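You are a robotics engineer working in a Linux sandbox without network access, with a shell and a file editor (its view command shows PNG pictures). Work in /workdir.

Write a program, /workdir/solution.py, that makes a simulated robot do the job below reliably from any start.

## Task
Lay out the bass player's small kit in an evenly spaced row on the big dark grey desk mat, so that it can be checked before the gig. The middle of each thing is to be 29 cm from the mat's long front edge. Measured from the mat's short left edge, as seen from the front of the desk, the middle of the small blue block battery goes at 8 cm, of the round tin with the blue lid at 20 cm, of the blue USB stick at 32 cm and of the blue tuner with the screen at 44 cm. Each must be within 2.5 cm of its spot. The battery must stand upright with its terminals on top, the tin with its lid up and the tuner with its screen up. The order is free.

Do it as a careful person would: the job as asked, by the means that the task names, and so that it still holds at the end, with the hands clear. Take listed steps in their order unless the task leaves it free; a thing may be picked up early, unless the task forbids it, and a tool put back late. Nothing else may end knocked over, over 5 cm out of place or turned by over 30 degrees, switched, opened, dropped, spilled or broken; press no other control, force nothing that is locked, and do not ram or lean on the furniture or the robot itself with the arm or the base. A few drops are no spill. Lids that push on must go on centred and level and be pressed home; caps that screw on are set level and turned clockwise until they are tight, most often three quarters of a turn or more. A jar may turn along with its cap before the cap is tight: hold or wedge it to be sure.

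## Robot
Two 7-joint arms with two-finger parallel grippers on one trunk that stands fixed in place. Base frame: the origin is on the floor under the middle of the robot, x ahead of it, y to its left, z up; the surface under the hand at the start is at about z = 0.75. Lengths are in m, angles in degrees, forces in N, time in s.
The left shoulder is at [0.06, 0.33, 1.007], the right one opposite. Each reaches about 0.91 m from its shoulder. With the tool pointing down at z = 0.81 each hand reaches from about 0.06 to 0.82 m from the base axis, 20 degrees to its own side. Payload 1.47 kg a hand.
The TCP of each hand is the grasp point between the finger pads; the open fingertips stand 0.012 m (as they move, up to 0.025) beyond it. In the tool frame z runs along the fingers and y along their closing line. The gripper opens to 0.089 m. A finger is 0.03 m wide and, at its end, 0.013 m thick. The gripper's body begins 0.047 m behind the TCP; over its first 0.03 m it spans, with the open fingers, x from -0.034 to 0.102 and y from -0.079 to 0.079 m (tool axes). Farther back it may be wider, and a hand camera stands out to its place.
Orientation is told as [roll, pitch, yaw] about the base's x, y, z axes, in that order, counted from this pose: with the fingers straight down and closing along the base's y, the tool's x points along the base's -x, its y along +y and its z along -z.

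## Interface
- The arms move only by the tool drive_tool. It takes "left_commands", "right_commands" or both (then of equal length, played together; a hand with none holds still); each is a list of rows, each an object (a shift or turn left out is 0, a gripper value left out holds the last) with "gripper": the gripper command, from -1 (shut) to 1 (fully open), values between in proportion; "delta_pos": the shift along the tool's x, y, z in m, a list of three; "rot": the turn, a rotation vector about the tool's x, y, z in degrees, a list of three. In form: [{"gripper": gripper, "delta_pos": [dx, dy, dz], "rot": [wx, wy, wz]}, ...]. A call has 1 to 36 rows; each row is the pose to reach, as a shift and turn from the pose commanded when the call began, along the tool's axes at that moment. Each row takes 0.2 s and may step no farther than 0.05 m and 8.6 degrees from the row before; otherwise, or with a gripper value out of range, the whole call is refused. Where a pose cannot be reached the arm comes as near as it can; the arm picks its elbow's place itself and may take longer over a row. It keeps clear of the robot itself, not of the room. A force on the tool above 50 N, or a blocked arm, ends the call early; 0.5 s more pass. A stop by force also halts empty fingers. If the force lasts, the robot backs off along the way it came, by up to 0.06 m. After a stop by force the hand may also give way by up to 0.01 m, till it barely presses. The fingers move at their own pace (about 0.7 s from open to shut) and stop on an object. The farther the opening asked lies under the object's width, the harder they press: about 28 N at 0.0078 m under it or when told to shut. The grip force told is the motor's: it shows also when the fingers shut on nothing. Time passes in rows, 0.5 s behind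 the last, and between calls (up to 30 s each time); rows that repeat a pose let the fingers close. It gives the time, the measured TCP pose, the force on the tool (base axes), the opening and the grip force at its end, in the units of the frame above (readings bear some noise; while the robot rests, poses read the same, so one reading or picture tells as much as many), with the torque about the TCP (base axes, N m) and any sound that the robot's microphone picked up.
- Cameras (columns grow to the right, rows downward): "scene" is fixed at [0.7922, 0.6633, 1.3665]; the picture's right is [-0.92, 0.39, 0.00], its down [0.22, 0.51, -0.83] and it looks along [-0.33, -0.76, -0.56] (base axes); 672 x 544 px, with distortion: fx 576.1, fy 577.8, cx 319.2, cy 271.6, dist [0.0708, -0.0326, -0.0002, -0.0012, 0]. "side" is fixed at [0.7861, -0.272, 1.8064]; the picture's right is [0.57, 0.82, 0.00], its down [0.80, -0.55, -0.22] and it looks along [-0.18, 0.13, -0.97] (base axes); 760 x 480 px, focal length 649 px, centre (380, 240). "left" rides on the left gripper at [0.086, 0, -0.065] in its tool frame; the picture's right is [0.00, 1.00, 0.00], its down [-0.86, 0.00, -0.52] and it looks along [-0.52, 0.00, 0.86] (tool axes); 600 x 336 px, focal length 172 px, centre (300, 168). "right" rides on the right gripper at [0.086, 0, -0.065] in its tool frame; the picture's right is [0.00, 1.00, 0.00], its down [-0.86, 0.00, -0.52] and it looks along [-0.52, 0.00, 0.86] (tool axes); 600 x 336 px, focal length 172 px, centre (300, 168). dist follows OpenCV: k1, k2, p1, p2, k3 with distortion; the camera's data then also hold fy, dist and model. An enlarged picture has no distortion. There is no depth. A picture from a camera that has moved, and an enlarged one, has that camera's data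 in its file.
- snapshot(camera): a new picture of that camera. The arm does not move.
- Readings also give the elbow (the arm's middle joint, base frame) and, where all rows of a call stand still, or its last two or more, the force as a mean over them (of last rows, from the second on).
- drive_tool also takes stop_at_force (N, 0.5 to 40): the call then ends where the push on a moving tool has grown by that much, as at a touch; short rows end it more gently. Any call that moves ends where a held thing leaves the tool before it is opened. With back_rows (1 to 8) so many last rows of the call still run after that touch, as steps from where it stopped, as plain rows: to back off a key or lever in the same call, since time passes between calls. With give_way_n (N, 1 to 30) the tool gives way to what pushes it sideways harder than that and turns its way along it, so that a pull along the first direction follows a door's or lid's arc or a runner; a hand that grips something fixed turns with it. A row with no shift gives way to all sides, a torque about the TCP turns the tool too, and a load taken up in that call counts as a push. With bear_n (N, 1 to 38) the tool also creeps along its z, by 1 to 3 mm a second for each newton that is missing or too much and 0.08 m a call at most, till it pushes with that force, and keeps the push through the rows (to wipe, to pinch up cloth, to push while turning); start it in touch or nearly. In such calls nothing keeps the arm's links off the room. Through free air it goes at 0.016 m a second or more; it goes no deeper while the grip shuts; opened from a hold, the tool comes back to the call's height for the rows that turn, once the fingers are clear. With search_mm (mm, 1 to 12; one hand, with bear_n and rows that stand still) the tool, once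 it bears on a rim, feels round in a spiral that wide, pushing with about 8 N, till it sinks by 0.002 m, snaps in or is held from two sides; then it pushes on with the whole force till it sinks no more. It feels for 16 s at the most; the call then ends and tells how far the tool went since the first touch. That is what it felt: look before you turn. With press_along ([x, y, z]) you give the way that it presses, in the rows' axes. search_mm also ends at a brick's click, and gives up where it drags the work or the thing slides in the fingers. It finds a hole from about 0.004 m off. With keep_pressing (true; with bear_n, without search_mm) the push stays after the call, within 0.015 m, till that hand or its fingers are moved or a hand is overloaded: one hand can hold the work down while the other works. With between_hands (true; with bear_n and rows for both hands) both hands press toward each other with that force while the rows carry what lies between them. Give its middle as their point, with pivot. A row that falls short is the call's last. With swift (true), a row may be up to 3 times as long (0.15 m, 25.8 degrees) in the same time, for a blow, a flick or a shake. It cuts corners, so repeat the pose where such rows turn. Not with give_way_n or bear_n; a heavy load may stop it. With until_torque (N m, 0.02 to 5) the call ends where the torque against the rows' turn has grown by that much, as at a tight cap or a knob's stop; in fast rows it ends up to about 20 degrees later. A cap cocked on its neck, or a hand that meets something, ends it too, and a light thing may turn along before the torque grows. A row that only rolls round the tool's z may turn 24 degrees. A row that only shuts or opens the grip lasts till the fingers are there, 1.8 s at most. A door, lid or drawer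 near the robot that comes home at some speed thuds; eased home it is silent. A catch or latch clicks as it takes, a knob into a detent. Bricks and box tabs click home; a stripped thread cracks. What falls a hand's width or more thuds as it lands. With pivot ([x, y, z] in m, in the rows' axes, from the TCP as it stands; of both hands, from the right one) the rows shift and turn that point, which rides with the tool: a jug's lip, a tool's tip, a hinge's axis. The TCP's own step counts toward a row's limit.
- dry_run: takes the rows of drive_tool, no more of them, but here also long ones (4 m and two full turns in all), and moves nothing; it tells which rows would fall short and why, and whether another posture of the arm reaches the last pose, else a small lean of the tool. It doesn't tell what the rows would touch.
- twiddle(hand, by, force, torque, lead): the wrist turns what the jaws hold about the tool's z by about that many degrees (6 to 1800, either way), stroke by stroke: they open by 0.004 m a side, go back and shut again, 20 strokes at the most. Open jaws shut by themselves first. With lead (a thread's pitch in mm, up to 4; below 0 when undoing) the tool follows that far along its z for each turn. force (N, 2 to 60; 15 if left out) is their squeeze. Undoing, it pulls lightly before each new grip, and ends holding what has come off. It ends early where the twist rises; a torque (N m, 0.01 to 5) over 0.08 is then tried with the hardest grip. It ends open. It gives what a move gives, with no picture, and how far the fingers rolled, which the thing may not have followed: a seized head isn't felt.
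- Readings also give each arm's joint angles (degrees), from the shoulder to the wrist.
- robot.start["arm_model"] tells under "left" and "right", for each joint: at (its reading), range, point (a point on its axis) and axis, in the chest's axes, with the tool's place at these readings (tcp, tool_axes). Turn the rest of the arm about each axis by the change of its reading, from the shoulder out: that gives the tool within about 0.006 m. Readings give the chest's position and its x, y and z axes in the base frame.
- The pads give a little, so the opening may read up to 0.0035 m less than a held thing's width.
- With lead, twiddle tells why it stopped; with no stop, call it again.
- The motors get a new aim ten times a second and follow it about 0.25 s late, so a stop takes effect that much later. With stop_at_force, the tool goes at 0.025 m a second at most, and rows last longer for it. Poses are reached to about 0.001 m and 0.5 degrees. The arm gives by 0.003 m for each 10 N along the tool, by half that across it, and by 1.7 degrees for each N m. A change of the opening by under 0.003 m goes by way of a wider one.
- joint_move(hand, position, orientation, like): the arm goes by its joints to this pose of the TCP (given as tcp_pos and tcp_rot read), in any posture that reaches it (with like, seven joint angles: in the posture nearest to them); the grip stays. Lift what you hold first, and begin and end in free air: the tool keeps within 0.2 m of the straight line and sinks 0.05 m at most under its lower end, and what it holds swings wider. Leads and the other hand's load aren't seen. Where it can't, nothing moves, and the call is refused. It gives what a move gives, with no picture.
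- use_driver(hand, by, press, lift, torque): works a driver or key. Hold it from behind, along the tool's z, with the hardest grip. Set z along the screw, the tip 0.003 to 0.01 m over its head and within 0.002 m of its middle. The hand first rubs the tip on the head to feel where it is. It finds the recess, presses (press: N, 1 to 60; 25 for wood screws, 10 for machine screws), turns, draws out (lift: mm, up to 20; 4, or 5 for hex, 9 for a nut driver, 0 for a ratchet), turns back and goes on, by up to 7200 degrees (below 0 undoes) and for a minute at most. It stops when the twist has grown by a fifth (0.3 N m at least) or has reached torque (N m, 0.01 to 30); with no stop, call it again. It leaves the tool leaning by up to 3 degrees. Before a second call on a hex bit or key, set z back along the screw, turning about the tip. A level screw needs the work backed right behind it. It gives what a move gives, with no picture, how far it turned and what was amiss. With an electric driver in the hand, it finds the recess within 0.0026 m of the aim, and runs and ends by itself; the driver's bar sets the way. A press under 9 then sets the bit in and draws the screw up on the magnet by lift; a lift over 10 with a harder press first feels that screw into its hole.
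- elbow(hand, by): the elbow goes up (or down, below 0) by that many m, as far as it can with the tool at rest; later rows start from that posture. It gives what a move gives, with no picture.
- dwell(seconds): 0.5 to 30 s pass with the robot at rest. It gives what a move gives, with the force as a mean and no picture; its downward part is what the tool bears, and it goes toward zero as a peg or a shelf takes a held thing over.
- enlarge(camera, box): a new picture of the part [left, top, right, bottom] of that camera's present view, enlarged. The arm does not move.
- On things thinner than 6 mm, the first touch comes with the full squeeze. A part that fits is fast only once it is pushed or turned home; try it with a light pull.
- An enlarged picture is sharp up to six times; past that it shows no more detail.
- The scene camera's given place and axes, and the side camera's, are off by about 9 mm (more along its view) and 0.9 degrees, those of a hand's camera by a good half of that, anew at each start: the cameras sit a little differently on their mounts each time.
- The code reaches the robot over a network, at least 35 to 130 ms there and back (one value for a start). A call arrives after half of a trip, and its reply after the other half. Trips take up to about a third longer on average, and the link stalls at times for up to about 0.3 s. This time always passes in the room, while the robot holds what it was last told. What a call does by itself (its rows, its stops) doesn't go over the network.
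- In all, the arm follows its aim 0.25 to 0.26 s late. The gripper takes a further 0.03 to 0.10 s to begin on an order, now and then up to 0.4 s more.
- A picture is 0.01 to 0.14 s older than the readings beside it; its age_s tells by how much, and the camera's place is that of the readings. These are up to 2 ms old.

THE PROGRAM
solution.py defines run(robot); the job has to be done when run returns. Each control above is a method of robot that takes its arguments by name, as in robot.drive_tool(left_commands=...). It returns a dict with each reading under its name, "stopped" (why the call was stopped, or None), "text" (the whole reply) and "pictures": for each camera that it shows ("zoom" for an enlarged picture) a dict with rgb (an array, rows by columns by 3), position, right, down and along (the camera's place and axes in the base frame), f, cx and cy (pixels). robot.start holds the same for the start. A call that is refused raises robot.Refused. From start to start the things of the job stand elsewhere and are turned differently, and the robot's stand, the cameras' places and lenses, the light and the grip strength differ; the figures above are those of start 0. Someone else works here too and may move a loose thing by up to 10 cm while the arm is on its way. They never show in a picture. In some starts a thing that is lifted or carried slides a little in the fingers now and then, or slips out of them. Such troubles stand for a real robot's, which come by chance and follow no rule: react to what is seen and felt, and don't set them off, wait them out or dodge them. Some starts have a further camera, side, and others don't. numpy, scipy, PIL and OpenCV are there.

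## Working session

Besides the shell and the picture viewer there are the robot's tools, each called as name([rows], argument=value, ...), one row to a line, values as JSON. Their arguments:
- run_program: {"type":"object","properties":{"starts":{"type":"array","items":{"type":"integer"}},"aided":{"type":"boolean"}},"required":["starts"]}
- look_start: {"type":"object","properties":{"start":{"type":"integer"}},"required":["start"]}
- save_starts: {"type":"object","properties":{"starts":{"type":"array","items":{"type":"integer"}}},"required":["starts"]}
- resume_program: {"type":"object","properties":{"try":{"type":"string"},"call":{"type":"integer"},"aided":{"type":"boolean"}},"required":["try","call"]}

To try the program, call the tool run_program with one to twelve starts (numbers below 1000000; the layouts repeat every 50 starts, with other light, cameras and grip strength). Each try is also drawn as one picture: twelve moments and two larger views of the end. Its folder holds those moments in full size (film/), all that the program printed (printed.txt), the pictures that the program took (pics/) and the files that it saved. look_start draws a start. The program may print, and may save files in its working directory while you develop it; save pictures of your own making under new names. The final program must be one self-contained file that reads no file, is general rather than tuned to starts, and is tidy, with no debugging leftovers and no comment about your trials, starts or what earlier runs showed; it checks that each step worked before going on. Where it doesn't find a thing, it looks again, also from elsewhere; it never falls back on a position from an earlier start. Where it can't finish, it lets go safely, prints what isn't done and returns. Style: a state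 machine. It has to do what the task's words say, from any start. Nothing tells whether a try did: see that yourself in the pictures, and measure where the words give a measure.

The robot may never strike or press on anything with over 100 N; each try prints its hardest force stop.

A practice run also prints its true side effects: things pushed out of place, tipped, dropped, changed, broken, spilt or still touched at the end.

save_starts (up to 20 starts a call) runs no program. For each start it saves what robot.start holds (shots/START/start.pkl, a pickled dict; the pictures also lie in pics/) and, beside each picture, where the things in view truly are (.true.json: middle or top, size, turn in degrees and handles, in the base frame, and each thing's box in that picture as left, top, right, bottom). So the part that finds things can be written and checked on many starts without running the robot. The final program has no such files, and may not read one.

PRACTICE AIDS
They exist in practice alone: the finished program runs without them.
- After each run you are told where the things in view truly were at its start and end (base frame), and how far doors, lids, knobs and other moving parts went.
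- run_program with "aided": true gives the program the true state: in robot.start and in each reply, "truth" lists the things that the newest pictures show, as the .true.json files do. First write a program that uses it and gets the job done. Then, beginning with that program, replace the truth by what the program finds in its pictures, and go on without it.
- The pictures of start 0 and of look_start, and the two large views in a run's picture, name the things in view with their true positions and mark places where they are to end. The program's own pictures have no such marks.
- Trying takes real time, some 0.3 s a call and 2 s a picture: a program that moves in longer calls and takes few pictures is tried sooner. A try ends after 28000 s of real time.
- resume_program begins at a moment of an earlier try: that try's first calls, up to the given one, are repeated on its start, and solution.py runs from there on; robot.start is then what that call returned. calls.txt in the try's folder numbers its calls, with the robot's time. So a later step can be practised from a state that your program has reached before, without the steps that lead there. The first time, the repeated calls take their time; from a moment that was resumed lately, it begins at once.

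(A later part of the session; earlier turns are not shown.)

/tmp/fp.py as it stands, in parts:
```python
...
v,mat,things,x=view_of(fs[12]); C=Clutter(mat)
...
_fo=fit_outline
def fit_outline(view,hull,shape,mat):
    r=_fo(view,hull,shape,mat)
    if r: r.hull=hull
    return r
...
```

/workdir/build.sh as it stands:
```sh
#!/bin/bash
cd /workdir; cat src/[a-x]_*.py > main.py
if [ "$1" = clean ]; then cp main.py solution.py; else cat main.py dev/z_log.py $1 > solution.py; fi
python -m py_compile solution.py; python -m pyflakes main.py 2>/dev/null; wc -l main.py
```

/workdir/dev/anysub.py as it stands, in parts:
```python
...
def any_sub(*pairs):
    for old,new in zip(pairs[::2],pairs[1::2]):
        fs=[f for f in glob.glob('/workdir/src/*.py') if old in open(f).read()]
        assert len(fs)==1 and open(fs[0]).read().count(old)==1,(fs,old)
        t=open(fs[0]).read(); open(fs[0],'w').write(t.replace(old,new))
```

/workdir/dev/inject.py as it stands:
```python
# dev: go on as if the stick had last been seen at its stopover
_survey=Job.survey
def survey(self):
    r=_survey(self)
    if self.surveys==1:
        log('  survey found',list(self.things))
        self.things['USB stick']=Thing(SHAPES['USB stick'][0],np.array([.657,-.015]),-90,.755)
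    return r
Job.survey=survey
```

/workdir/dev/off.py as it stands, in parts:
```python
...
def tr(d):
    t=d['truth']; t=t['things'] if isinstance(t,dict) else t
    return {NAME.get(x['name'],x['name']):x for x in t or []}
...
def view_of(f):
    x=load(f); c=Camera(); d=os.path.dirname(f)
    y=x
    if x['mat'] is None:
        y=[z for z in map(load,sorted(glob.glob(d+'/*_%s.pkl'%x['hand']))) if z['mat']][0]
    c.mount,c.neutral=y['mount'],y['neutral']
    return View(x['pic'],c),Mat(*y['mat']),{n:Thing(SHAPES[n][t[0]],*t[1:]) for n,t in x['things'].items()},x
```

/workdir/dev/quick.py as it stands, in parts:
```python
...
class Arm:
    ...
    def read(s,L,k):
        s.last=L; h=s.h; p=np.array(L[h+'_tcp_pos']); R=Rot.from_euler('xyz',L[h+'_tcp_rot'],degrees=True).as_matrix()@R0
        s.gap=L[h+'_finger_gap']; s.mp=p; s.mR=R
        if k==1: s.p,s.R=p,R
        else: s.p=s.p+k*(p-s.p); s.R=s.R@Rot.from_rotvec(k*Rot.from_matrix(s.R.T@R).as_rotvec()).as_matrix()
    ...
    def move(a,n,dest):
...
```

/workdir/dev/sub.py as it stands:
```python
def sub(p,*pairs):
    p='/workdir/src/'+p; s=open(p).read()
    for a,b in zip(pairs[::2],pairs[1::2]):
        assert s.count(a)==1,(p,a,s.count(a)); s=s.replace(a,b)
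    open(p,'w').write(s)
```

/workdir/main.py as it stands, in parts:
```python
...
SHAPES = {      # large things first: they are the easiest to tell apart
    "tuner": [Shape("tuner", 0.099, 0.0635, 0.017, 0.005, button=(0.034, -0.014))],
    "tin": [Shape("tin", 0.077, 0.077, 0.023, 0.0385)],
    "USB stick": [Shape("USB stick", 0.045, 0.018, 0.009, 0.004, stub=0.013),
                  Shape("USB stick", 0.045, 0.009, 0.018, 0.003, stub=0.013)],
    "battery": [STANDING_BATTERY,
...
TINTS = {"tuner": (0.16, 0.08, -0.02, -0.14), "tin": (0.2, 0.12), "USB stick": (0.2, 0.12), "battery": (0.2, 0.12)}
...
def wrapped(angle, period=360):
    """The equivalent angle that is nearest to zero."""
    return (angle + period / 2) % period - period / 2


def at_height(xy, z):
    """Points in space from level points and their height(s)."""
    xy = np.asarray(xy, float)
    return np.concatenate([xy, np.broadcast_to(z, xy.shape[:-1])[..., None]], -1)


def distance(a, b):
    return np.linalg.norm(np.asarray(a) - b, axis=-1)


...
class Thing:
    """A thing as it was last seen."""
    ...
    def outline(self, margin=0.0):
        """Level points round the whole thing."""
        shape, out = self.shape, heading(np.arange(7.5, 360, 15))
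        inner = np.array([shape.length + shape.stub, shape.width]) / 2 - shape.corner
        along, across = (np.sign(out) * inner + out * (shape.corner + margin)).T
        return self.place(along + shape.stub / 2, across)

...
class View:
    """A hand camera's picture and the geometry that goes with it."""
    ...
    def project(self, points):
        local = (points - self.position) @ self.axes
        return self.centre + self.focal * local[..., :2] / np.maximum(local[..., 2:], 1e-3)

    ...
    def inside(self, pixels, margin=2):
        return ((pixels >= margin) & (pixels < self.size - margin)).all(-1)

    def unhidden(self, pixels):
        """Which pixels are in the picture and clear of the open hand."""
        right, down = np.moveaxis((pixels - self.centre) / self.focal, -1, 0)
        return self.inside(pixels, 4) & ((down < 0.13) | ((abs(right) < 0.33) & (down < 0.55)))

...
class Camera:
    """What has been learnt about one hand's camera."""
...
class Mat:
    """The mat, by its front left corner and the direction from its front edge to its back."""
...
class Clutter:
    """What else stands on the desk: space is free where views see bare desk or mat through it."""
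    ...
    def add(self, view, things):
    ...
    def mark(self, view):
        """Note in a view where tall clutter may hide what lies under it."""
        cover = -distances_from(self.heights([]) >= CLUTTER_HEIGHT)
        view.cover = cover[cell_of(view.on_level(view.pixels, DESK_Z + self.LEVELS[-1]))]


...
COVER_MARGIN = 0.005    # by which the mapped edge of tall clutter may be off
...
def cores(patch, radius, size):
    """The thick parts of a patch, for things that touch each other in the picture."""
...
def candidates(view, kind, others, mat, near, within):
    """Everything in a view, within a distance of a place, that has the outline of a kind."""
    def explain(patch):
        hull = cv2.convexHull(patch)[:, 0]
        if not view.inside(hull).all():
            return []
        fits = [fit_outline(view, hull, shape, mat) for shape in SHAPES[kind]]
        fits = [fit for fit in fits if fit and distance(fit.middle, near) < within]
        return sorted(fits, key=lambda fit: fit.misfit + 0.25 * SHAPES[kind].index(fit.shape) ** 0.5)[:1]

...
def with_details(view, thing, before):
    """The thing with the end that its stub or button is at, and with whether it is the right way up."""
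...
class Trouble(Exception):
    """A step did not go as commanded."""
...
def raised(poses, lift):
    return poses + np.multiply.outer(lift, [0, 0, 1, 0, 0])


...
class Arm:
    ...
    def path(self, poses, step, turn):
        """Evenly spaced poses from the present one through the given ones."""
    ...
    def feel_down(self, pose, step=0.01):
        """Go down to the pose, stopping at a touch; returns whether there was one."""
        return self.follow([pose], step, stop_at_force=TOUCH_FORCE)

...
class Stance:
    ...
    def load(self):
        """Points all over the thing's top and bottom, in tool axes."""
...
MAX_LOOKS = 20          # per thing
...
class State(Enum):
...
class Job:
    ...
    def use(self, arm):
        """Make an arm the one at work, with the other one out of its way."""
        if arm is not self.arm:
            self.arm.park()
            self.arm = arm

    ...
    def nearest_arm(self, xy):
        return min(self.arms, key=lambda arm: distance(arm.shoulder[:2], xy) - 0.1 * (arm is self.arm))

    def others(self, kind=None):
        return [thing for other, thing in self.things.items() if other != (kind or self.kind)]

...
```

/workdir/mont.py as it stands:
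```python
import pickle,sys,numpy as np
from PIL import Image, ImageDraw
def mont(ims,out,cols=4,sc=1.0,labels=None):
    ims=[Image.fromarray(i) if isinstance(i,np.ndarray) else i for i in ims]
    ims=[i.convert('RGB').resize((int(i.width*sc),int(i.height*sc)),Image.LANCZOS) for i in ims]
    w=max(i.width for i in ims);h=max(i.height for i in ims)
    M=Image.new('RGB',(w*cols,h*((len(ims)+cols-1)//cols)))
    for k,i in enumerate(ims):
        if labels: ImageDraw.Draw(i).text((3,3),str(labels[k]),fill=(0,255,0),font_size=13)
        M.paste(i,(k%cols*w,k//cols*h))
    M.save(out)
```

```bash
cd /workdir; python /tmp/fp.py runs/019_start33 40 2>&1 | tail -70; cat dev/off.py; cat /tmp/sum.py; ls runs | tail -30
```

```text
01_survey_left false [0.795 0.593] 61 0.009 mis 0.25 area 939 blueness 0.23 grey 100 b-r 22
01_survey_left TRUE  [ 0.571 -0.031] 88 0.009 mis 0.07 area 1627 blueness 0.18 grey 31 b-r 3
03_survey_left false [ 0.471 -0.192] 40 0.009 mis 0.63 area 1120 blueness 0.19 grey 16 b-r 2
06_survey_right false [ 0.735 -0.753] 76 0.009 mis 0.39 area 1192 blueness 0.12 grey 52 b-r -1
06_survey_right false [ 0.791 -0.703] 93 0.009 mis 0.72 area 1066 blueness 0.12 grey 33 b-r -1
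06_survey_right false [ 0.671 -0.578] 60 0.009 mis 0.44 area 230 blueness 0.11 grey 46 b-r -3
06_survey_right false [ 0.445 -0.455] 121 0.009 mis 0.15 area 539 blueness 0.12 grey 49 b-r -2
07_survey_right TRUE  [ 0.572 -0.024] 94 0.009 mis 0.10 area 1737 blueness 0.23 grey 43 b-r 9
08_survey_right false [ 0.669 -0.585] 64 0.009 mis 0.57 area 1330 blueness 0.09 grey 3 b-r -1
09_survey_right TRUE  [ 0.573 -0.026] 86 0.009 mis 0.05 area 873 blueness 0.25 grey 29 b-r 7
10_survey_right false [0.123 0.05 ] 145 0.009 mis 0.53 area 1118 blueness 0.10 grey 9 b-r -1
12_look_right TRUE  [ 0.573 -0.027] 91 0.009 mis 0.10 area 763 blueness 0.24 grey 38 b-r 9
13_look_right TRUE  [ 0.572 -0.027] 86 0.009 mis 0.09 area 753 blueness 0.28 grey 45 b-r 14
14_look_right false [ 0.451 -0.392] 44 0.009 mis 0.31 area 1328 blueness 0.20 grey 24 b-r 4
16_search_right false [ 0.463 -0.407] 138 0.009 mis 0.38 area 1371 blueness 0.12 grey 23 b-r -1
17_search_right false [ 0.427 -0.444] 104 0.009 mis 0.30 area 639 blueness 0.10 grey 31 b-r -3
18_search_right false [ 0.519 -0.265] 171 0.009 mis 0.36 area 450 blueness 0.10 grey 9 b-r -1
19_look_right false [ 0.524 -0.576] 99 0.009 mis 0.21 area 509 blueness 0.10 grey 3 b-r 0
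21_search_right false [ 0.34  -0.493] 49 0.009 mis 0.53 area 1716 blueness 0.12 grey 32 b-r -1
21_search_right false [ 0.633 -0.7  ] 124 0.009 mis 0.12 area 855 blueness 0.11 grey 7 b-r 0
21_search_right false [ 0.7   -0.569] 25 0.009 mis 0.81 area 979 blueness 0.12 grey 29 b-r -1
22_search_right false [0.15  0.083] 47 0.009 mis 0.39 area 2199 blueness 0.12 grey 75 b-r -3
22_search_right false [ 0.542 -0.612] -69 0.009 mis 0.16 area 309 blueness 0.10 grey 5 b-r -1
22_search_right false [ 0.598 -0.634] 175 0.009 mis 0.22 area 921 blueness 0.11 grey 15 b-r -1
23_search_right false [ 0.342 -0.505] 73 0.009 mis 0.64 area 1454 blueness 0.13 grey 22 b-r 0
23_search_right false [ 0.643 -0.602] 41 0.018 mis 0.96 area 4861 blueness 0.11 grey 2 b-r 0
23_search_right false [ 0.685 -0.562] 137 0.009 mis 0.31 area 2664 blueness 0.10 grey 6 b-r -1
26_search_right false [ 0.459 -0.457] 2 0.009 mis 0.21 area 213 blueness 0.12 grey 87 b-r -3
26_search_right false [ 0.445 -0.684] 56 0.018 mis 0.36 area 415 blueness 0.12 grey 71 b-r -4
27_look_right false [ 0.428 -0.726] 101 0.009 mis 0.46 area 376 blueness 0.11 grey 9 b-r -1
29_search_right false [ 0.261 -0.082] 121 0.009 mis 0.38 area 1074 blueness 0.11 grey 23 b-r -2
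29_search_right false [ 0.273 -0.124] 14 0.009 mis 0.22 area 1437 blueness 0.11 grey 10 b-r -1
30_search_right false [ 0.231 -0.115] 12 0.009 mis 0.62 area 1040 blueness 0.11 grey 10 b-r -1
30_search_right false [ 0.442 -0.43 ] 72 0.009 mis 0.32 area 290 blueness 0.12 grey 64 b-r -3
30_search_right false [ 0.442 -0.695] 75 0.009 mis 0.35 area 678 blueness 0.11 grey 47 b-r -3
31_look_right false [ 0.469 -0.802] 62 0.009 mis 0.10 area 1602 blueness 0.12 grey 4 b-r 0
31_look_right false [ 0.541 -0.582] 134 0.009 mis 0.15 area 660 blueness 0.12 grey 3 b-r 0
32_look_right false [ 0.493 -0.598] 131 0.009 mis 0.22 area 270 blueness 0.12 grey 7 b-r 0
33_search_right false [ 0.246 -0.117] -4 0.009 mis 0.59 area 1206 blueness 0.11 grey 10 b-r -1
35_search_right false [ 0.535 -0.589] 95 0.009 mis 0.14 area 350 blueness 0.10 grey 3 b-r -1
35_search_right false [ 0.606 -0.631] 17 0.009 mis 0.22 area 553 blueness 0.11 grey 22 b-r -1
35_search_right false [ 0.627 -0.686] 154 0.009 mis 0.11 area 887 blueness 0.09 grey 6 b-r -1
36_look_right false [ 0.404 -0.229] 85 0.009 mis 0.54 area 836 blueness 0.19 grey 27 b-r 4
36_look_right false [ 0.442 -0.303] 77 0.009 mis 0.30 area 1477 blueness 0.18 grey 19 b-r 2
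37_look_right false [ 0.598 -0.643] 122 0.009 mis 0.22 area 295 blueness 0.12 grey 4 b-r 0
38_look_right false [ 0.479 -0.236] 131 0.009 mis 0.24 area 1835 blueness 0.20 grey 27 b-r 4
import sys,glob,pickle,time,json,os
sys.path[:0]=['/workdir']
from mont import mont
src=''.join(open(f).read() for f in sorted(glob.glob('/workdir/src/[a-x]_*.py')))
exec(compile(src,'main','exec'))
np.set_printoptions(precision=3,suppress=True,linewidth=200)
def load(f): return pickle.load(open(f,'rb'))
NAME={'chromatic tuner':'tuner','pick tin':'tin','usb stick':'USB stick','block battery':'battery'}
def tr(d):
    t=d['truth']; t=t['things'] if isinstance(t,dict) else t
    return {NAME.get(x['name'],x['name']):x for x in t or []}
def show(h): return cv2.applyColorMap(np.uint8(np.clip(h/.075,0,1)*255),cv2.COLORMAP_VIRIDIS)[::-1,::-1,::-1].copy()
def view_of(f):
    x=load(f); c=Camera(); d=os.path.dirname(f)
    y=x
    if x['mat'] is None:
        y=[z for z in map(load,sorted(glob.glob(d+'/*_%s.pkl'%x['hand']))) if z['mat']][0]
    c.mount,c.neutral=y['mount'],y['neutral']
    return View(x['pic'],c),Mat(*y['mat']),{n:Thing(SHAPES[n][t[0]],*t[1:]) for n,t in x['things'].items()},x
import sys,re,glob,numpy as np
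for d in sys.argv[1:]:
    print('==',d); out=[]; E=[]
    for l in open(d+'/log.txt'):
        l=l.rstrip()
        if l.startswith('  plan'):
            m=re.match(r'  plan (.*?) (left|right) \[(.*?)\] \[(.*?)\] strain (\S+) (\[.*?\]) (\w*)',l); a,b=[np.array(x.split(),float) for x in (m[3],m[4])]
            last='%s %s (%.3f,%.3f) y%d l%d -> (%.3f,%.3f) y%d l%d s%s %s'%(m[1],m[2][0],*a[:2],a[3]%360,a[4],*b[:2],b[3]%360,b[4],m[5],m[7])
        elif l.startswith(('GRASP','SLIDE')): out.append(('  ' if l[0]=='G' else '  ')+last)
        elif l.startswith(('SEARCH','RECOVER','REVIEW','POKE')) or 'TROUBLE' in l or 'OUT OF' in l or 'REFUSED' in l or ' dry' in l or 'marks' in l: out.append('    '+l.strip()[:150])
        elif l.startswith('  est') and 'err' in l:
            m=re.search(r'est (.*?) \[.* h (\S+) misfit (\S+) (\w+) err \[(.*?)\] (\S+) tilt (\S+)',l); e=np.array(m[5].split(),float); E.append(abs(e).max())
            if abs(e).max()>3.5 or (abs(int(m[6]))>6 and m[1]!='tin') or m[4]!='True' or float(m[7])>2 or float(m[3])>.7: out.append('      '+l.strip())
        elif l.startswith('  mat'): out.append(l[:75])
    T=open(d+'/log.txt').read()
    print('\n'.join(out)); print('  looks',T.count('\nLOOK'),'reach',T.count('\nREACH'),'grasp',T.count('\nGRASP'),'median err',np.median(E) if E else '', 'min j6',min(int(m.split()[5]) for m in re.findall(r'gap \S+ \S+ \[(.*?)\]',T)))
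015_start19
015_start20
015_start21
015_start23
015_start24
015_start25
016_start30
016_start31
016_start32
016_start33
016_start34
016_start35
016_start36
016_start37
016_start38
016_start39
017_start133
017_start57
017_start60
017_start63
017_start72
017_start76
017_start77
017_start78
017_start79
017_start83
017_start87
017_start89
018_start33
019_start33
```

View /workdir/start0/pics/000_side.png

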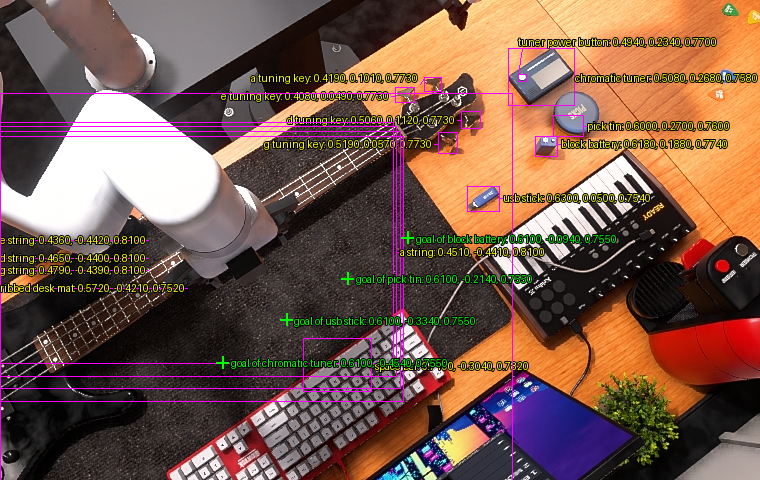

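```bash
cd /workdir; cat dev/anysub.py; cat > /tmp/e1.py <<'EOF'
exec(open('/workdir/dev/anysub.py').read())
any_sub('''def fit_outline(view, hull, shape, mat):
    """The thing of this shape that best explains a blue patch's hull, or None.

    In every direction the patch must reach as far as the top face does, unless tall clutter
    hides that, and no farther than the whole body; the sides may or may not look blue.
    """''','''def fit_outline(view, hull, shape, mat, cut_off=False):
    """The thing of this shape that best explains a blue patch's hull, or None.

    In every direction the patch must reach as far as the top face does, and no farther than
    the whole body; the sides may or may not look blue.  With cut_off, the part of the thing
    that tall clutter hides is not missed, but the rest must match all the better.
    """''')
any_sub('''    cover = view.cover[hull[:, 1], hull[:, 0]]
    cut_off = cover.max() > -COVER_MARGIN and cover.min() < COVER_MARGIN
    least = 0.4 if cut_off else 1.0
''','''    least, worst = (0.4, 0.25) if cut_off else (1.0, 1.0)
''')
any_sub('''    return Thing(shape, fit.x[:2], wrapped(fit.x[2]), float(base), misfit) if misfit < 1 else None
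''','''    return Thing(shape, fit.x[:2], wrapped(fit.x[2]), float(base), misfit) if misfit < worst else None


def fit_under_cover(view, hull, shape, mat):
    """The flat thing, reaching in under tall clutter, that explains a patch at its edge; or None."""
    cover = view.cover[hull[:, 1], hull[:, 0]]
    at_edge = cover.max() > -COVER_MARGIN and cover.min() < COVER_MARGIN
    if at_edge and shape.height < HEADROOM and view.unhidden(hull).all():
        return fit_outline(view, hull, shape, mat, cut_off=True)
    return None
''')
any_sub('''    def explain(patch):
        hull = cv2.convexHull(patch)[:, 0]
        if not view.inside(hull).all():
            return []
        fits = [fit_outline(view, hull, shape, mat) for shape in SHAPES[kind]]
''','''    def explain(patch, plainly_blue=False):
        hull = cv2.convexHull(patch)[:, 0]
        if not view.inside(hull).all():
            return []
        covered = plainly_blue and fit_under_cover(view, hull, SHAPES[kind][0], mat)
        fits = [covered] if covered else [fit_outline(view, hull, shape, mat) for shape in SHAPES[kind]]
''')
any_sub('''                found += explain(patch) or [fit for core in cores(patch, width / 3, mask.shape)
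                                            for fit in explain(core)]
''','''                found += (explain(patch, tint == TINTS[kind][0])
                          or [fit for core in cores(patch, width / 3, mask.shape) for fit in explain(core)])
''')
any_sub('''CLUTTER_HEIGHT = 0.064  # nothing within the hands' working area is taller
''','''CLUTTER_HEIGHT = 0.064  # nothing within the hands' working area is taller
HEADROOM = 0.03         # under the bass's neck
''')
any_sub('''        if not self.fresh and self.looks[self.kind] < MAX_LOOKS:
            return State.LOOK
''','''        if not self.fresh and self.worth_a_look():
            return State.LOOK
''')
any_sub('''                thing = self.things[self.kind]
                if self.looks[self.kind] >= MAX_LOOKS or self.planner(self.kind).covered(thing):
                    return State.CHOOSE
                self.use(self.nearest_arm(thing.middle))
''','''                if not self.worth_a_look():
                    return State.CHOOSE
                self.use(self.nearest_arm(self.things[self.kind].middle))
''')
any_sub('''    def planner(self, kind, ignored=None):
''','''    def worth_a_look(self):
        """Whether a look from straight above may tell more about the thing at work."""
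        return self.looks[self.kind] < MAX_LOOKS and not self.planner(self.kind).covered(self.things[self.kind])

    def planner(self, kind, ignored=None):
''')
any_sub('''            arm.feel_down(raised(move.end, -0.008), step=0.003)
        return''','''            arm.feel_down(raised(move.end, -0.008), step=0.003)
        if arm.position[2] > move.end[2] + 0.025 and move.end is not move.start:
            self.mishaps.append((arm, move.end))
            raise Trouble(f"the {self.kind} met something above its place")
        return''')
EOF
python /tmp/e1.py; sed -i 's/def fit_outline(view,hull,shape,mat):/def fit_outline(view,hull,shape,mat,**k):/; s/r=_fo(view,hull,shape,mat)/r=_fo(view,hull,shape,mat,**k)/' /tmp/fp.py; python /tmp/fp.py runs/019_start33 200 | awk '{print}' | tail -50; ./build.sh dev/inject.py
```

```text
exec(open('/workdir/dev/sub.py').read())
import glob
def any_sub(*pairs):
    for old,new in zip(pairs[::2],pairs[1::2]):
        fs=[f for f in glob.glob('/workdir/src/*.py') if old in open(f).read()]
        assert len(fs)==1 and open(fs[0]).read().count(old)==1,(fs,old)
        t=open(fs[0]).read(); open(fs[0],'w').write(t.replace(old,new))
114_search_right false [ 0.631 -0.651] -13 0.009 mis 0.79 area 1683 blueness 0.10 grey 5 b-r -1
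115_search_right false [ 0.695 -0.559] 80 0.018 mis 0.63 area 946 blueness 0.10 grey 21 b-r -2
115_search_right false [ 0.634 -0.712] 111 0.009 mis 0.87 area 1142 blueness 0.11 grey 3 b-r 0
118_search_right false [ 0.426 -0.277] 108 0.009 mis 0.43 area 1332 blueness 0.11 grey 30 b-r -2
118_search_right false [ 0.616 -0.65 ] 176 0.009 mis 0.78 area 1810 blueness 0.11 grey 4 b-r 0
120_search_right false [ 0.427 -0.283] 102 0.009 mis 0.66 area 991 blueness 0.11 grey 34 b-r -2
120_search_right false [ 0.614 -0.649] 163 0.009 mis 0.94 area 1756 blueness 0.11 grey 5 b-r 0
121_search_right false [ 0.457 -0.21 ] 9 0.009 mis 0.51 area 979 blueness 0.18 grey 16 b-r 1
122_search_right false [ 0.431 -0.295] 121 0.009 mis 0.63 area 1067 blueness 0.11 grey 32 b-r -2
122_search_right false [ 0.614 -0.65 ] 170 0.009 mis 0.79 area 1452 blueness 0.11 grey 4 b-r 0
123_search_right false [ 0.326 -0.326] 65 0.009 mis 0.53 area 850 blueness 0.13 grey 89 b-r -2
123_search_right false [ 0.432 -0.331] 122 0.009 mis 0.63 area 849 blueness 0.12 grey 29 b-r -1
123_search_right false [ 0.443 -0.745] 144 0.009 mis 0.64 area 1311 blueness 0.11 grey 5 b-r 0
125_search_right false [ 0.325 -0.332] 66 0.009 mis 0.56 area 1022 blueness 0.12 grey 83 b-r -2
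125_search_right false [ 0.373 -0.174] 96 0.009 mis 0.31 area 1615 blueness 0.12 grey 27 b-r -1
125_search_right false [ 0.373 -0.247] 77 0.009 mis 0.78 area 1124 blueness 0.12 grey 23 b-r -1
125_search_right false [ 0.438 -0.336] 118 0.009 mis 0.48 area 935 blueness 0.12 grey 26 b-r -1
125_search_right false [ 0.439 -0.733] 143 0.018 mis 0.44 area 1642 blueness 0.11 grey 5 b-r -1
128_search_right false [ 0.695 -0.549] 89 0.018 mis 0.42 area 930 blueness 0.10 grey 26 b-r -2
129_look_right false [ 0.482 -0.345] 101 0.009 mis 0.36 area 2237 blueness 0.12 grey 20 b-r -1
131_search_right false [ 0.62  -0.652] 169 0.009 mis 0.77 area 1584 blueness 0.11 grey 4 b-r 0
133_search_right false [ 0.63  -0.648] 2 0.009 mis 0.90 area 1776 blueness 0.11 grey 5 b-r -1
139_search_right false [ 0.633 -0.718] 163 0.009 mis 0.83 area 1787 blueness 0.13 grey 3 b-r 0
141_search_right false [ 0.458 -0.746] 141 0.009 mis 0.63 area 1682 blueness 0.11 grey 6 b-r -1
143_search_right false [ 0.455 -0.746] 141 0.009 mis 0.64 area 1624 blueness 0.12 grey 4 b-r 0
145_survey_left TRUE  [ 0.575 -0.031] 89 0.009 mis 0.07 area 1790 blueness 0.21 grey 27 b-r 3
146_survey_left false [0.808 0.595] 19 0.009 mis 0.11 area 1338 blueness 0.25 grey 135 b-r 37
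147_survey_left TRUE  [ 0.575 -0.028] 90 0.009 mis 0.46 area 1034 blueness 0.25 grey 28 b-r 7
151_survey_right false [ 0.492 -0.611] 95 0.009 mis 0.59 area 935 blueness 0.20 grey 30 b-r 4
151_survey_right TRUE  [ 0.574 -0.026] 88 0.009 mis 0.06 area 1021 blueness 0.23 grey 37 b-r 7
153_survey_right TRUE  [ 0.581 -0.026] 89 0.018 mis 0.34 area 503 blueness 0.27 grey 38 b-r 10
154_survey_right false [0.09  0.063] 139 0.009 mis 0.50 area 997 blueness 0.10 grey 6 b-r -1
157_survey_left TRUE  [ 0.573 -0.026] 94 0.009 mis 0.08 area 1345 blueness 0.19 grey 28 b-r 3
159_survey_left TRUE  [ 0.574 -0.023] 92 0.009 mis 0.30 area 942 blueness 0.22 grey 31 b-r 6
161_survey_left false [ 0.631 -0.38 ] 85 0.018 mis 0.42 area 1247 blueness 0.10 grey 1 b-r 0
162_survey_right false [ 0.785 -0.706] 85 0.018 mis 0.34 area 2194 blueness 0.12 grey 34 b-r -1
163_survey_right TRUE  [ 0.573 -0.024] 94 0.009 mis 0.06 area 1684 blueness 0.21 grey 39 b-r 5
164_survey_right false [ 0.645 -0.628] -175 0.009 mis 0.62 area 1359 blueness 0.11 grey 5 b-r -1
164_survey_right false [ 0.692 -0.559] 156 0.009 mis 0.34 area 1008 blueness 0.11 grey 4 b-r -1
165_survey_right false [ 0.441 -0.432] 72 0.018 mis 0.82 area 3153 blueness 0.20 grey 28 b-r 4
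166_survey_right false [0.109 0.02 ] 160 0.009 mis 0.47 area 988 blueness 0.10 grey 7 b-r -1
167_survey_right false [0.147 0.228] 140 0.009 mis 0.68 area 555 blueness 0.12 grey 81 b-r -4
169_survey_left TRUE  [ 0.572 -0.027] 91 0.009 mis 0.14 area 2289 blueness 0.23 grey 32 b-r 7
170_survey_left false [0.804 0.596] 28 0.009 mis 0.22 area 1208 blueness 0.24 grey 138 b-r 36
175_survey_right TRUE  [ 0.573 -0.024] 93 0.009 mis 0.14 area 2066 blueness 0.23 grey 44 b-r 9
176_survey_right false [ 0.644 -0.605] 62 0.018 mis 0.63 area 913 blueness 0.10 grey 2 b-r 0
177_survey_right false [ 0.573 -0.285] 138 0.009 mis 0.38 area 1482 blueness 0.17 grey 19 b-r 2
177_survey_right TRUE  [ 0.573 -0.026] 95 0.009 mis 0.47 area 1155 blueness 0.24 grey 40 b-r 9
178_survey_right false [0.158 0.075] 139 0.009 mis 0.52 area 1156 blueness 0.10 grey 8 b-r -1
181_review_right false [ 0.635 -0.602] 31 0.018 mis 0.85 area 2038 blueness 0.11 grey 3 b-r 0
1534 main.py
```

```bash
cd /workdir; cat > /tmp/e2.py <<'EOF'
exec(open('/workdir/dev/anysub.py').read())
any_sub('''        cast = self.camera.neutral * np.clip((240 - self.grey) / 140, 0, 1)     # it fades towards white
''','''        cast = self.camera.neutral * np.interp(self.grey, [0, 20, 100, 240], [0, 1, 1, 0])  # none in black or white
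''')
any_sub('''            found = candidates(view, kind, self.others(kind), self.mat, before.middle, within)
            if found:
''','''            found = [fit for fit in candidates(view, kind, self.others(kind), self.mat, before.middle, within)
                     if view.unhidden(view.project(at_height(fit.body, fit.top)))]
            if found:
''')
EOF
python /tmp/e2.py; ./build.sh dev/inject.py
cat > /tmp/reg.py <<'EOF'
import sys,glob,pickle,os,types,numpy as np
from multiprocessing import Pool
def mod(d,n):
    m=types.ModuleType(n); sys.modules[n]=m
    exec(compile(''.join(open(f).read() for f in sorted(glob.glob('/workdir/'+d+'/[a-x]_*.py'))),n,'exec'),m.__dict__); return m
A,B=mod('src_v016','old'),mod('src','new')
import cv2; cv2.setNumThreads(1)
NAME={'chromatic tuner':'tuner','pick tin':'tin','usb stick':'USB stick','block battery':'battery'}
def one(d):
    fs=sorted(glob.glob(d+'/*.pkl'),key=lambda f:int(os.path.basename(f).split('_')[0]))
    X=[pickle.load(open(f,'rb')) for f in fs]; out=[]
    if len(X)<14 or not X[12].get('mat') or not X[12]['truth']: return out
    last={x['hand']:x for x in X if x['mat']}
    res={}
    for M in (A,B):
        def view(x):
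            y=x if x['mat'] else last.get(x['hand'],X[12]); c=M.Camera(); c.mount,c.neutral=y['mount'],y['neutral']; return M.View(x['pic'],c)
        th=lambda x:{n:M.Thing(M.SHAPES[n][t[0]],*t[1:]) for n,t in x['things'].items()}
        mat=M.Mat(*X[12]['mat'])
        if M is B:
            C=M.Clutter(mat)
            for x in X[:12]: C.add(view(x),th(X[12]).values())
        for f,x in zip(fs,X):
            if '_look_' not in f and '_search' not in f: continue
            t=x['truth']; t=t['things'] if isinstance(t,dict) else t
            T={NAME.get(q['name']):q for q in t or []}.get(x['kind']); k=x['kind']; things=th(x)
            if not T or k not in things: continue
            v=view(x)
            if M is B: C.mark(v)
            c=M.candidates(v,k,[q for n,q in things.items() if n!=k],mat,things[k].middle,.15)
            if M is B: c=[q for q in c if v.unhidden(v.project(M.at_height(q.body,q.top)))]
            if c:
                b=M.with_details(v,min(c,key=lambda q:q.misfit+2*M.distance(q.middle,things[k].middle)),things[k]); e=1e3*M.distance(b.middle,T['centre'][:2])
            else: e=np.nan
            res.setdefault((f,k),[]).append(e)
    return [(f,k,*e) for (f,k),e in res.items()]
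if __name__=='__main__':
    R=sum(Pool(os.cpu_count()).map(one,sys.argv[1:],1),[])
    E=np.array([r[2:] for r in R]); print(len(R),'missed',np.isnan(E).sum(0),'median',np.nanmedian(E,0),'>4',(E>4).sum(0))
    for r in R:
        if np.isnan(r[2])!=np.isnan(r[3]) or abs(r[2]-r[3])>1: print(r[0],r[1],'%.1f %.1f'%r[2:])
EOF
nproc; time OMP_NUM_THREADS=1 python /tmp/reg.py runs/01[2-57]_* 2>&1 | tail -40
```

```text
1535 main.py
2
971 missed [1 3] median [0.75650069 0.75170786] >4 [12 10]
runs/013_start9/55_look_right.pkl battery 1.2 3.9
runs/014_start12/18_look_right.pkl USB stick 1.6 0.4
runs/014_start14/59_look_left.pkl battery 2.3 nan
runs/014_start14/60_look_left.pkl battery 2.0 nan
real	2m57.692s
user	5m11.119s
sys	0m28.630s
```

```bash
cd /workdir; cat > /tmp/v1.py <<'EOF'
exec(open('/workdir/dev/off.py').read())
ims=[]
for f in ['runs/013_start9/55_look_right.pkl','runs/014_start14/59_look_left.pkl','runs/014_start14/60_look_left.pkl']:
    v,mat,th,x=view_of(f); T=tr(x)['battery']; print(f,T['centre'],T['tilt'],th['battery'].middle,v.camera.neutral,v.position)
    im=v.rgb.copy(); im[~v.unhidden(v.pixels)]//=2
    for c in candidates(v,'battery',[t for k,t in th.items() if k!='battery'],mat,th['battery'].middle,.15):
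        print(c.middle,c.misfit,c.shape.height); cv2.polylines(im,[np.int32(v.project(at_height(c.outline(),c.top)))],True,(0,255,0))
    ims.append(cv2.resize(im,(600,336)))
cv2.imwrite('/workdir/v/a.png',np.vstack(ims)[...,::-1])
EOF
python /tmp/v1.py; grep -n -B6 -A6 "pic 59" runs/014_start14/log.txt | cut -c1-200
```

```text
runs/013_start9/55_look_right.pkl [0.677, -0.041, 0.768] 90 [ 0.68 -0.04] -0.18389785 [ 0.681 -0.041  0.98 ]
[ 0.681 -0.041] 0.14453956539523963 0.026
runs/014_start14/59_look_left.pkl [0.671, -0.049, 0.779] 0 [ 0.671 -0.049] -0.11103602 [0.566 0.019 0.983]
[ 0.669 -0.048] 0.4504185449552754 0.045
runs/014_start14/60_look_left.pkl [0.671, -0.049, 0.779] 0 [ 0.669 -0.047] -0.11103602 [0.566 0.019 0.983]
[ 0.67  -0.048] 0.5787768239335712 0.045
318-    drive l 386.5 3 [0.6655, -0.0291, 0.8051] [  0 -40 -76] F [-0.1, -0.1, -0.4] gap 0.0264 27.7 [ -4  52  38  92  14  21 107]   
319-    drive l 388.4 8 [0.6663, -0.0294, 0.7933] [  0 -40 -76] F [-0.2, 0.7, 0.2] gap 0.0264 28.3 [ -4  53  38  92  14  21 106] stopped in row 7 (left hand): the force on the tool changed by as much 
320-    drive l 389.8 4 [0.6663, -0.0294, 0.7933] [  0 -40 -76] F [0.3, -0.4, -0.8] gap 0.0477 0.1 [ -4  53  37  92  14  21 106]   
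321-LOOK battery left
322-    drive l 391.4 5 [0.6652, -0.029, 0.8645] [  0 -40 -76] F [0.1, 0.5, -0.1] gap 0.0477 0.0 [ -5  45  38  92  16  27 109]   
323-    drive l 393.7 9 [0.58, -0.0394, 0.9002] [  0  15 -76] F [0.0, 0.5, 0.1] gap 0.0887 0.0 [ 35  52   9  50 -16  91 146]   
324:   pic 59
325-   pic 60
326-  est battery [ 0.6698 -0.0474] -152 h 0.045 misfit 0.58 True err [-1.2  1.6] 14 tilt 0
327-CHOOSE battery left
328-  plan USB stick left [  0.697   0.139   0.784 165.      0.   ] [  0.662   0.139   0.784 165.      0.   ] strain 4.0 [0. 0.] SLIDE cpu 1.3
329-LOOK USB stick left
330-    drive l 399.9 17 [0.6334, 0.1504, 0.9004] [  0  15 165] F [-0.3, 0.2, 0.2] gap 0.0887 0.1 [-12  22  32 108 -19  40  16]   
```

View /workdir/v/a.png

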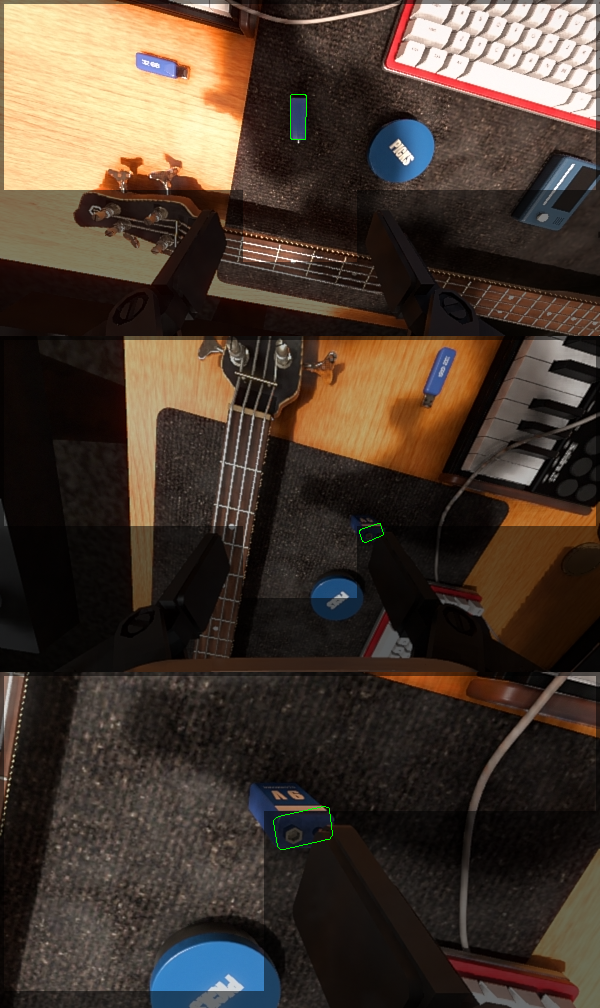

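```bash
cd /workdir; cat > /tmp/e3.py <<'EOF'
exec(open('/workdir/dev/anysub.py').read())
any_sub('''            found = [fit for fit in candidates(view, kind, self.others(kind), self.mat, before.middle, within)
                     if view.unhidden(view.project(at_height(fit.body, fit.top)))]
''','''            # A gleam on a finger can look like a thing, so no new place is believed there.
            found = [fit for fit in candidates(view, kind, self.others(kind), self.mat, before.middle, within)
                     if distance(fit.body, before.body) < 0.02
                     or view.unhidden(view.project(at_height(fit.body, fit.top)))]
''')
EOF
python /tmp/e3.py; ./build.sh dev/inject.py
```

```text
1537 main.py
```

resume_program(try="016_start33", call=157, aided=true)

```text
start 33: the program ran to its end; ended at 485 s after 105 calls; force stops 0; side effects: none; picture: runs/020_start33/film.png
truly, at the start (base frame, m): block battery middle [0.73, 0.2, 0.774], turned -90.0 degrees; desk mat top [0.71, -0.25, 0.755], turned -90.0 degrees; pick tin middle [0.7, 0.32, 0.76], turned -90.0 degrees; usb stick middle [0.73, 0.1, 0.754], turned -90.0 degrees; chromatic tuner middle [0.56, 0.3, 0.758], turned -90.0 degrees; e string middle [0.536, -0.392, 0.81], slid to -0.0 (shut 0.0, open 0.002); a string middle [0.551, -0.391, 0.81], slid to -0.0 (shut 0.0, open 0.002); d string middle [0.565, -0.39, 0.81], slid to 0.0 (shut 0.0, open 0.002); g string middle [0.579, -0.389, 0.81], slid to 0.0 (shut 0.0, open 0.002); e tuning key middle [0.508, 0.099, 0.773], turned to -0.0 degrees (shut 0.0, open 540.0); ribbed desk mat middle [0.672, -0.372, 0.752], turned -91.0 degrees; a tuning key middle [0.519, 0.151, 0.773], turned to -0.0 degrees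 (shut 0.0, open 540.0); g tuning key middle [0.619, 0.107, 0.773], turned to 0.0 degrees (shut 0.0, open 540.0)
truly, at the end (base frame, m): block battery middle [0.722, -0.05, 0.779], turned -121.0 degrees; desk mat top [0.71, -0.25, 0.755], turned -90.0 degrees; pick tin middle [0.72, -0.168, 0.765], turned -137.0 degrees; usb stick middle [0.721, -0.29, 0.759], turned 179.0 degrees; chromatic tuner middle [0.718, -0.409, 0.763], turned 179.0 degrees; bass guitar middle [0.558, -0.349, 0.783], turned -91.0 degrees; guitar pick middle [0.467, -0.746, 0.798], turned -160.0 degrees; neck pickup knob middle [0.658, -0.722, 0.805], turned to 300.0 degrees (shut 0.0, open 300.0); guitar pick middle [0.665, -0.762, 0.798], turned 90.0 degrees; e string middle [0.536, -0.392, 0.81], slid to -0.0 (shut 0.0, open 0.002); a string middle [0.551, -0.391, 0.81], slid to -0.0 (shut 0.0, open 0.002); d string middle [0.565, -0.39, 0.81], slid to 0.0 (shut 0.0, open 0.002); g string middle [0.579, -0.389, 0.81], slid to 0.0 (shut 0.0, open 0.002); bridge pickup knob middle [0.678, -0.798, 0.805], turned to 300.0 degrees (shut 0.0, open 300.0); tone knob middle [0.653, -0.825, 0.805], turned to 300.0 degrees (shut 0.0, open 300.0); pick middle [0.701, 0.685, 0.751], turned 112.0 degrees
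truly, parts that move: e string slides from 0 (shut) to 2 (open) mm: -0 at the start, -0 to -0 on the way, -0 at the end; a string slides from 0 (shut) to 2 (open) mm: -0 at the start, -0 to -0 on the way, -0 at the end; d string slides from 0 (shut) to 2 (open) mm: 0 at the start, 0 to 0 on the way, 0 at the end; g string slides from 0 (shut) to 2 (open) mm: 0 at the start, 0 to 0 on the way, 0 at the end; e tuning key turns from 0 (shut) to 540 (open) degrees: -0 at the start, -0 to -0 on the way, -0 at the end; a tuning key turns from 0 (shut) to 540 (open) degrees: -0 at the start, -0 to -0 on the way, -0 at the end; g tuning key turns from 0 (shut) to 540 (open) degrees: 0 at the start, 0 to 0 on the way, 0 at the end; d tuning key turns from 0 (shut) to 540 (open) degrees: 0 at the start, 0 to 0 on the way, 0 at the end
The tuner is 43.7 cm from the mat's left edge and 28.6 cm from its front edge.
The USB stick is 31.8 cm from the mat's left edge and 28.6 cm from its front edge.
The tin is 19.7 cm from the mat's left edge and 28.4 cm from its front edge.
The battery is 7.8 cm from the mat's left edge and 28.3 cm from its front edge.
```

```bash
cd /workdir; python /tmp/sum.py runs/020_start33; sed -n '/POKE$\|POKE cpu/,/^REACH USB/p' runs/020_start33/log.txt | cut -c1-220 | head -70
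```

```text
== runs/020_start33
  mat Mat(corner=array([0.4408696 , 0.03355228]), yaw=np.float64(-1.1480523
  tuner r (0.692,-0.409) y179 l0 -> (0.449,-0.032) y180 l0 s13.8 POKE
    POKE tuner right
  tuner r (0.478,-0.032) y179 l0 -> (0.718,-0.409) y178 l0 s0.0 
  USB stick r (0.615,-0.054) y180 l0 -> (0.663,-0.041) y180 l0 s6.0 SLIDE
  USB stick r (0.643,-0.026) y270 l0 -> (0.720,-0.289) y178 l0 s0.4 
    REVIEW USB stick right
  looks 7 reach 4 grasp 3 median err 0.6499999999999999 min j6 30
  plan tuner right [  0.692  -0.409   0.778 178.867   0.   ] [  0.449  -0.032   0.778 180.      0.   ] strain 14.6 [0.086 0.086] POKE cpu 3.2
LOOK tuner right
    drive r 372.3 14 [0.6526, -0.409, 0.9006] [  0  15 179] F [0.3, 1.0, -0.6] gap 0.0888 0.1 [-10  18   2 109   2  37  -8]   
   pic 14
   pic 15
  est tuner [ 0.7202 -0.4096] 179 h 0.017 misfit 0.33 True err [ 0.2 -0.6] 0 tilt 0
CHOOSE tuner right
  plan tuner right [  0.692  -0.409   0.778 179.236   0.   ] [  0.449  -0.032   0.778 180.      0.   ] strain 13.8 [0.086 0.086] POKE cpu 2.9
REACH tuner right
    drive r 377.7 4 [0.6929, -0.4097, 0.8597] [  0   0 179] F [0.4, 0.0, 0.1] gap 0.086 0.0 [-8 39  1 80 -1 61 -6]   
    drive r 380.5 6 [0.6923, -0.4089, 0.8091] [  0   0 179] F [0.1, 0.5, -0.3] gap 0.086 0.0 [-8 42  1 82 -1 55 -6]   
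   pic 16
GRASP tuner right
    drive r 382.7 5 [0.6916, -0.4095, 0.7779] [  0   0 179] F [0.1, 0.0, 0.4] gap 0.086 0.0 [-8 45  1 83 -1 52 -6]   
    drive r 384.5 4 [0.6916, -0.4093, 0.779] [  0   0 179] F [0.8, 0.1, 0.5] gap 0.064 27.9 [-8 45  1 83 -1 52 -6]   
CARRY tuner right
    drive r 386.1 4 [0.6914, -0.4092, 0.8081] [  0   0 179] F [-0.4, 0.3, -1.1] gap 0.064 27.6 [-8 42  1 83 -1 55 -6]   
    drive r 391.2 23 [0.4711, -0.0412, 0.8523] [  0   0 180] F [-0.1, -0.2, -1.2] gap 0.064 27.8 [ 26  15   9 119  -3  47  38]   
    drive r 392.2 2 [0.4498, -0.0324, 0.8521] [  0   0 180] F [0.1, 0.4, -0.9] gap 0.064 28.3 [ 27  13  10 122  -3  46  40]   
SET_DOWN tuner right
    drive r 395.4 8 [0.449, -0.033, 0.7898] [  0   0 180] F [0.3, 0.2, -0.7] gap 0.064 28.0 [ 28  20   9 124  -5  37  41]   
    drive r 397.1 8 [0.4498, -0.0323, 0.779] [  0   0 180] F [0.3, 0.2, 0.7] gap 0.064 27.1 [ 28  21   9 124  -6  35  42] stopped in row 6 (right hand): the force on the tool changed by as much as was asked; the   
POKE tuner right
    drive r 398.1 2 [0.4496, -0.0323, 0.7798] [  0   0 180] F [0.6, -0.7, -1.0] gap 0.064 28.4 [ 28  21   9 124  -6  35  42]   
    drive r 401.7 15 [0.5141, -0.0323, 0.7797] [  0   0 180] F [-0.4, -0.5, -2.1] gap 0.064 27.9 [ 26  29   8 111  -6  40  37]   
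    drive r 403.8 8 [0.4496, -0.0318, 0.7802] [  0   0 180] F [-0.8, 0.2, -1.2] gap 0.064 27.4 [ 28  21   9 124  -6  35  42]   
RELEASE tuner right
    drive r 405.4 4 [0.4496, -0.0318, 0.7802] [  0   0 180] F [-0.6, 0.2, -0.1] gap 0.0853 0.1 [ 28  21   9 124  -6  35  42]   
LOOK tuner right
    drive r 407.2 6 [0.45, -0.0321, 0.8609] [  0   0 180] F [0.5, -0.8, -0.1] gap 0.0853 0.0 [ 27  12  10 121  -3  47  40]   
    drive r 408.3 3 [0.4116, -0.0326, 0.9005] [   0   15 -180] F [-0.2, -0.6, -0.3] gap 0.0889 0.1 [ 31  -3  12 136 -16  37  55]   
   pic 17
   pic 18
  est tuner [ 0.4783 -0.0323] 180 h 0.017 misfit 0.33 True err [ 0.3 -0.3] 0 tilt 0
CHOOSE tuner right
  plan tuner right [  0.478  -0.032   0.778 179.698   0.   ] [  0.718  -0.409   0.778 178.852   0.   ] strain 0.0 [0.086 0.086]  cpu 0.5
REACH tuner right
    drive r 411.0 4 [0.4789, -0.033, 0.86] [  0   0 180] F [-0.3, -0.2, 0.1] gap 0.0861 0.1 [ 27  16   9 116  -3  49  38]   
    drive r 413.8 7 [0.4778, -0.0326, 0.8098] [  0   0 180] F [1.2, -0.1, 0.2] gap 0.0861 0.0 [ 27  21   9 118  -5  42  39]   
   pic 19
GRASP tuner right
    drive r 416.0 5 [0.4778, -0.0321, 0.7773] [  0   0 180] F [0.5, -0.3, 0.6] gap 0.0861 0.1 [ 27  25   8 118  -5  37  40]   
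    drive r 417.7 4 [0.4779, -0.0322, 0.7775] [  0   0 180] F [0.5, -0.2, 0.4] gap 0.064 27.1 [ 27  25   8 118  -5  37  40]   
CARRY tuner right
    drive r 419.9 6 [0.4779, -0.0329, 0.8459] [  0   0 180] F [-1.0, -0.4, -1.8] gap 0.064 28.0 [ 26  17   9 116  -4  47  38]   
    drive r 425.1 23 [0.6929, -0.3099, 0.808] [  0   0 179] F [-0.3, -0.5, -1.6] gap 0.064 28.2 [ 0 42  2 84 -2 55  4]   
    drive r 426.8 6 [0.7174, -0.4101, 0.8081] [  0   0 179] F [0.1, -0.9, -1.1] gap 0.064 27.5 [-8 48  1 73 -1 59 -5]   
SET_DOWN tuner right
    drive r 428.3 3 [0.7183, -0.4094, 0.7903] [  0   0 179] F [0.3, -0.2, 0.1] gap 0.064 27.7 [-8 50  1 73 -1 57 -5]   
    drive r 430.1 8 [0.7188, -0.4089, 0.7776] [  0   0 179] F [0.0, -0.4, -0.4] gap 0.064 28.2 [-8 51  1 73 -1 56 -5] stopped in row 7 (right hand): the force on the tool changed by as much as was asked; the   
RELEASE tuner right
    drive r 431.7 4 [0.7187, -0.4089, 0.7777] [  0   0 179] F [0.2, -0.3, -0.7] gap 0.0854 0.1 [-8 51  1 73 -1 56 -5]   
LOOK tuner right
    drive r 433.5 6 [0.7184, -0.4087, 0.8604] [  0   0 179] F [-0.5, -0.1, 0.2] gap 0.0854 0.0 [-8 45  1 70 -1 66 -5]   
    drive r 434.8 4 [0.6516, -0.4081, 0.9003] [  0  15 179] F [0.1, -0.2, 0.0] gap 0.089 0.0 [-10  18   2 110   2  37  -8]   
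   pic 20
   pic 21
  est tuner [ 0.7185 -0.4094] 179 h 0.017 misfit 0.34 True err [ 0.5 -0.4] 0 tilt 0
CHOOSE tuner right
  plan USB stick right [  0.608  -0.032   0.791 180.     10.   ] [  0.658  -0.032   0.791 180.     10.   ] strain 6.3 [0. 0.] SLIDE cpu 1.8
LOOK USB stick right
    drive r 440.3 11 [0.5339, -0.0396, 0.8994] [  0  15 180] F [-0.1, 0.5, 0.5] gap 0.089 0.1 [ 22  13  12 117 -18  39  47]   
   pic 22
   pic 23
  est USB stick [ 0.6019 -0.0388] -91 h 0.009 misfit 0.28 True err [-0.1 -0.8] -1 tilt 0
CHOOSE USB stick right
  plan USB stick right [  0.615  -0.054   0.789 180.      0.   ] [  0.663  -0.041   0.789 180.      0.   ] strain 6.0 [0. 0.] SLIDE cpu 1.7
REACH USB stick right
```

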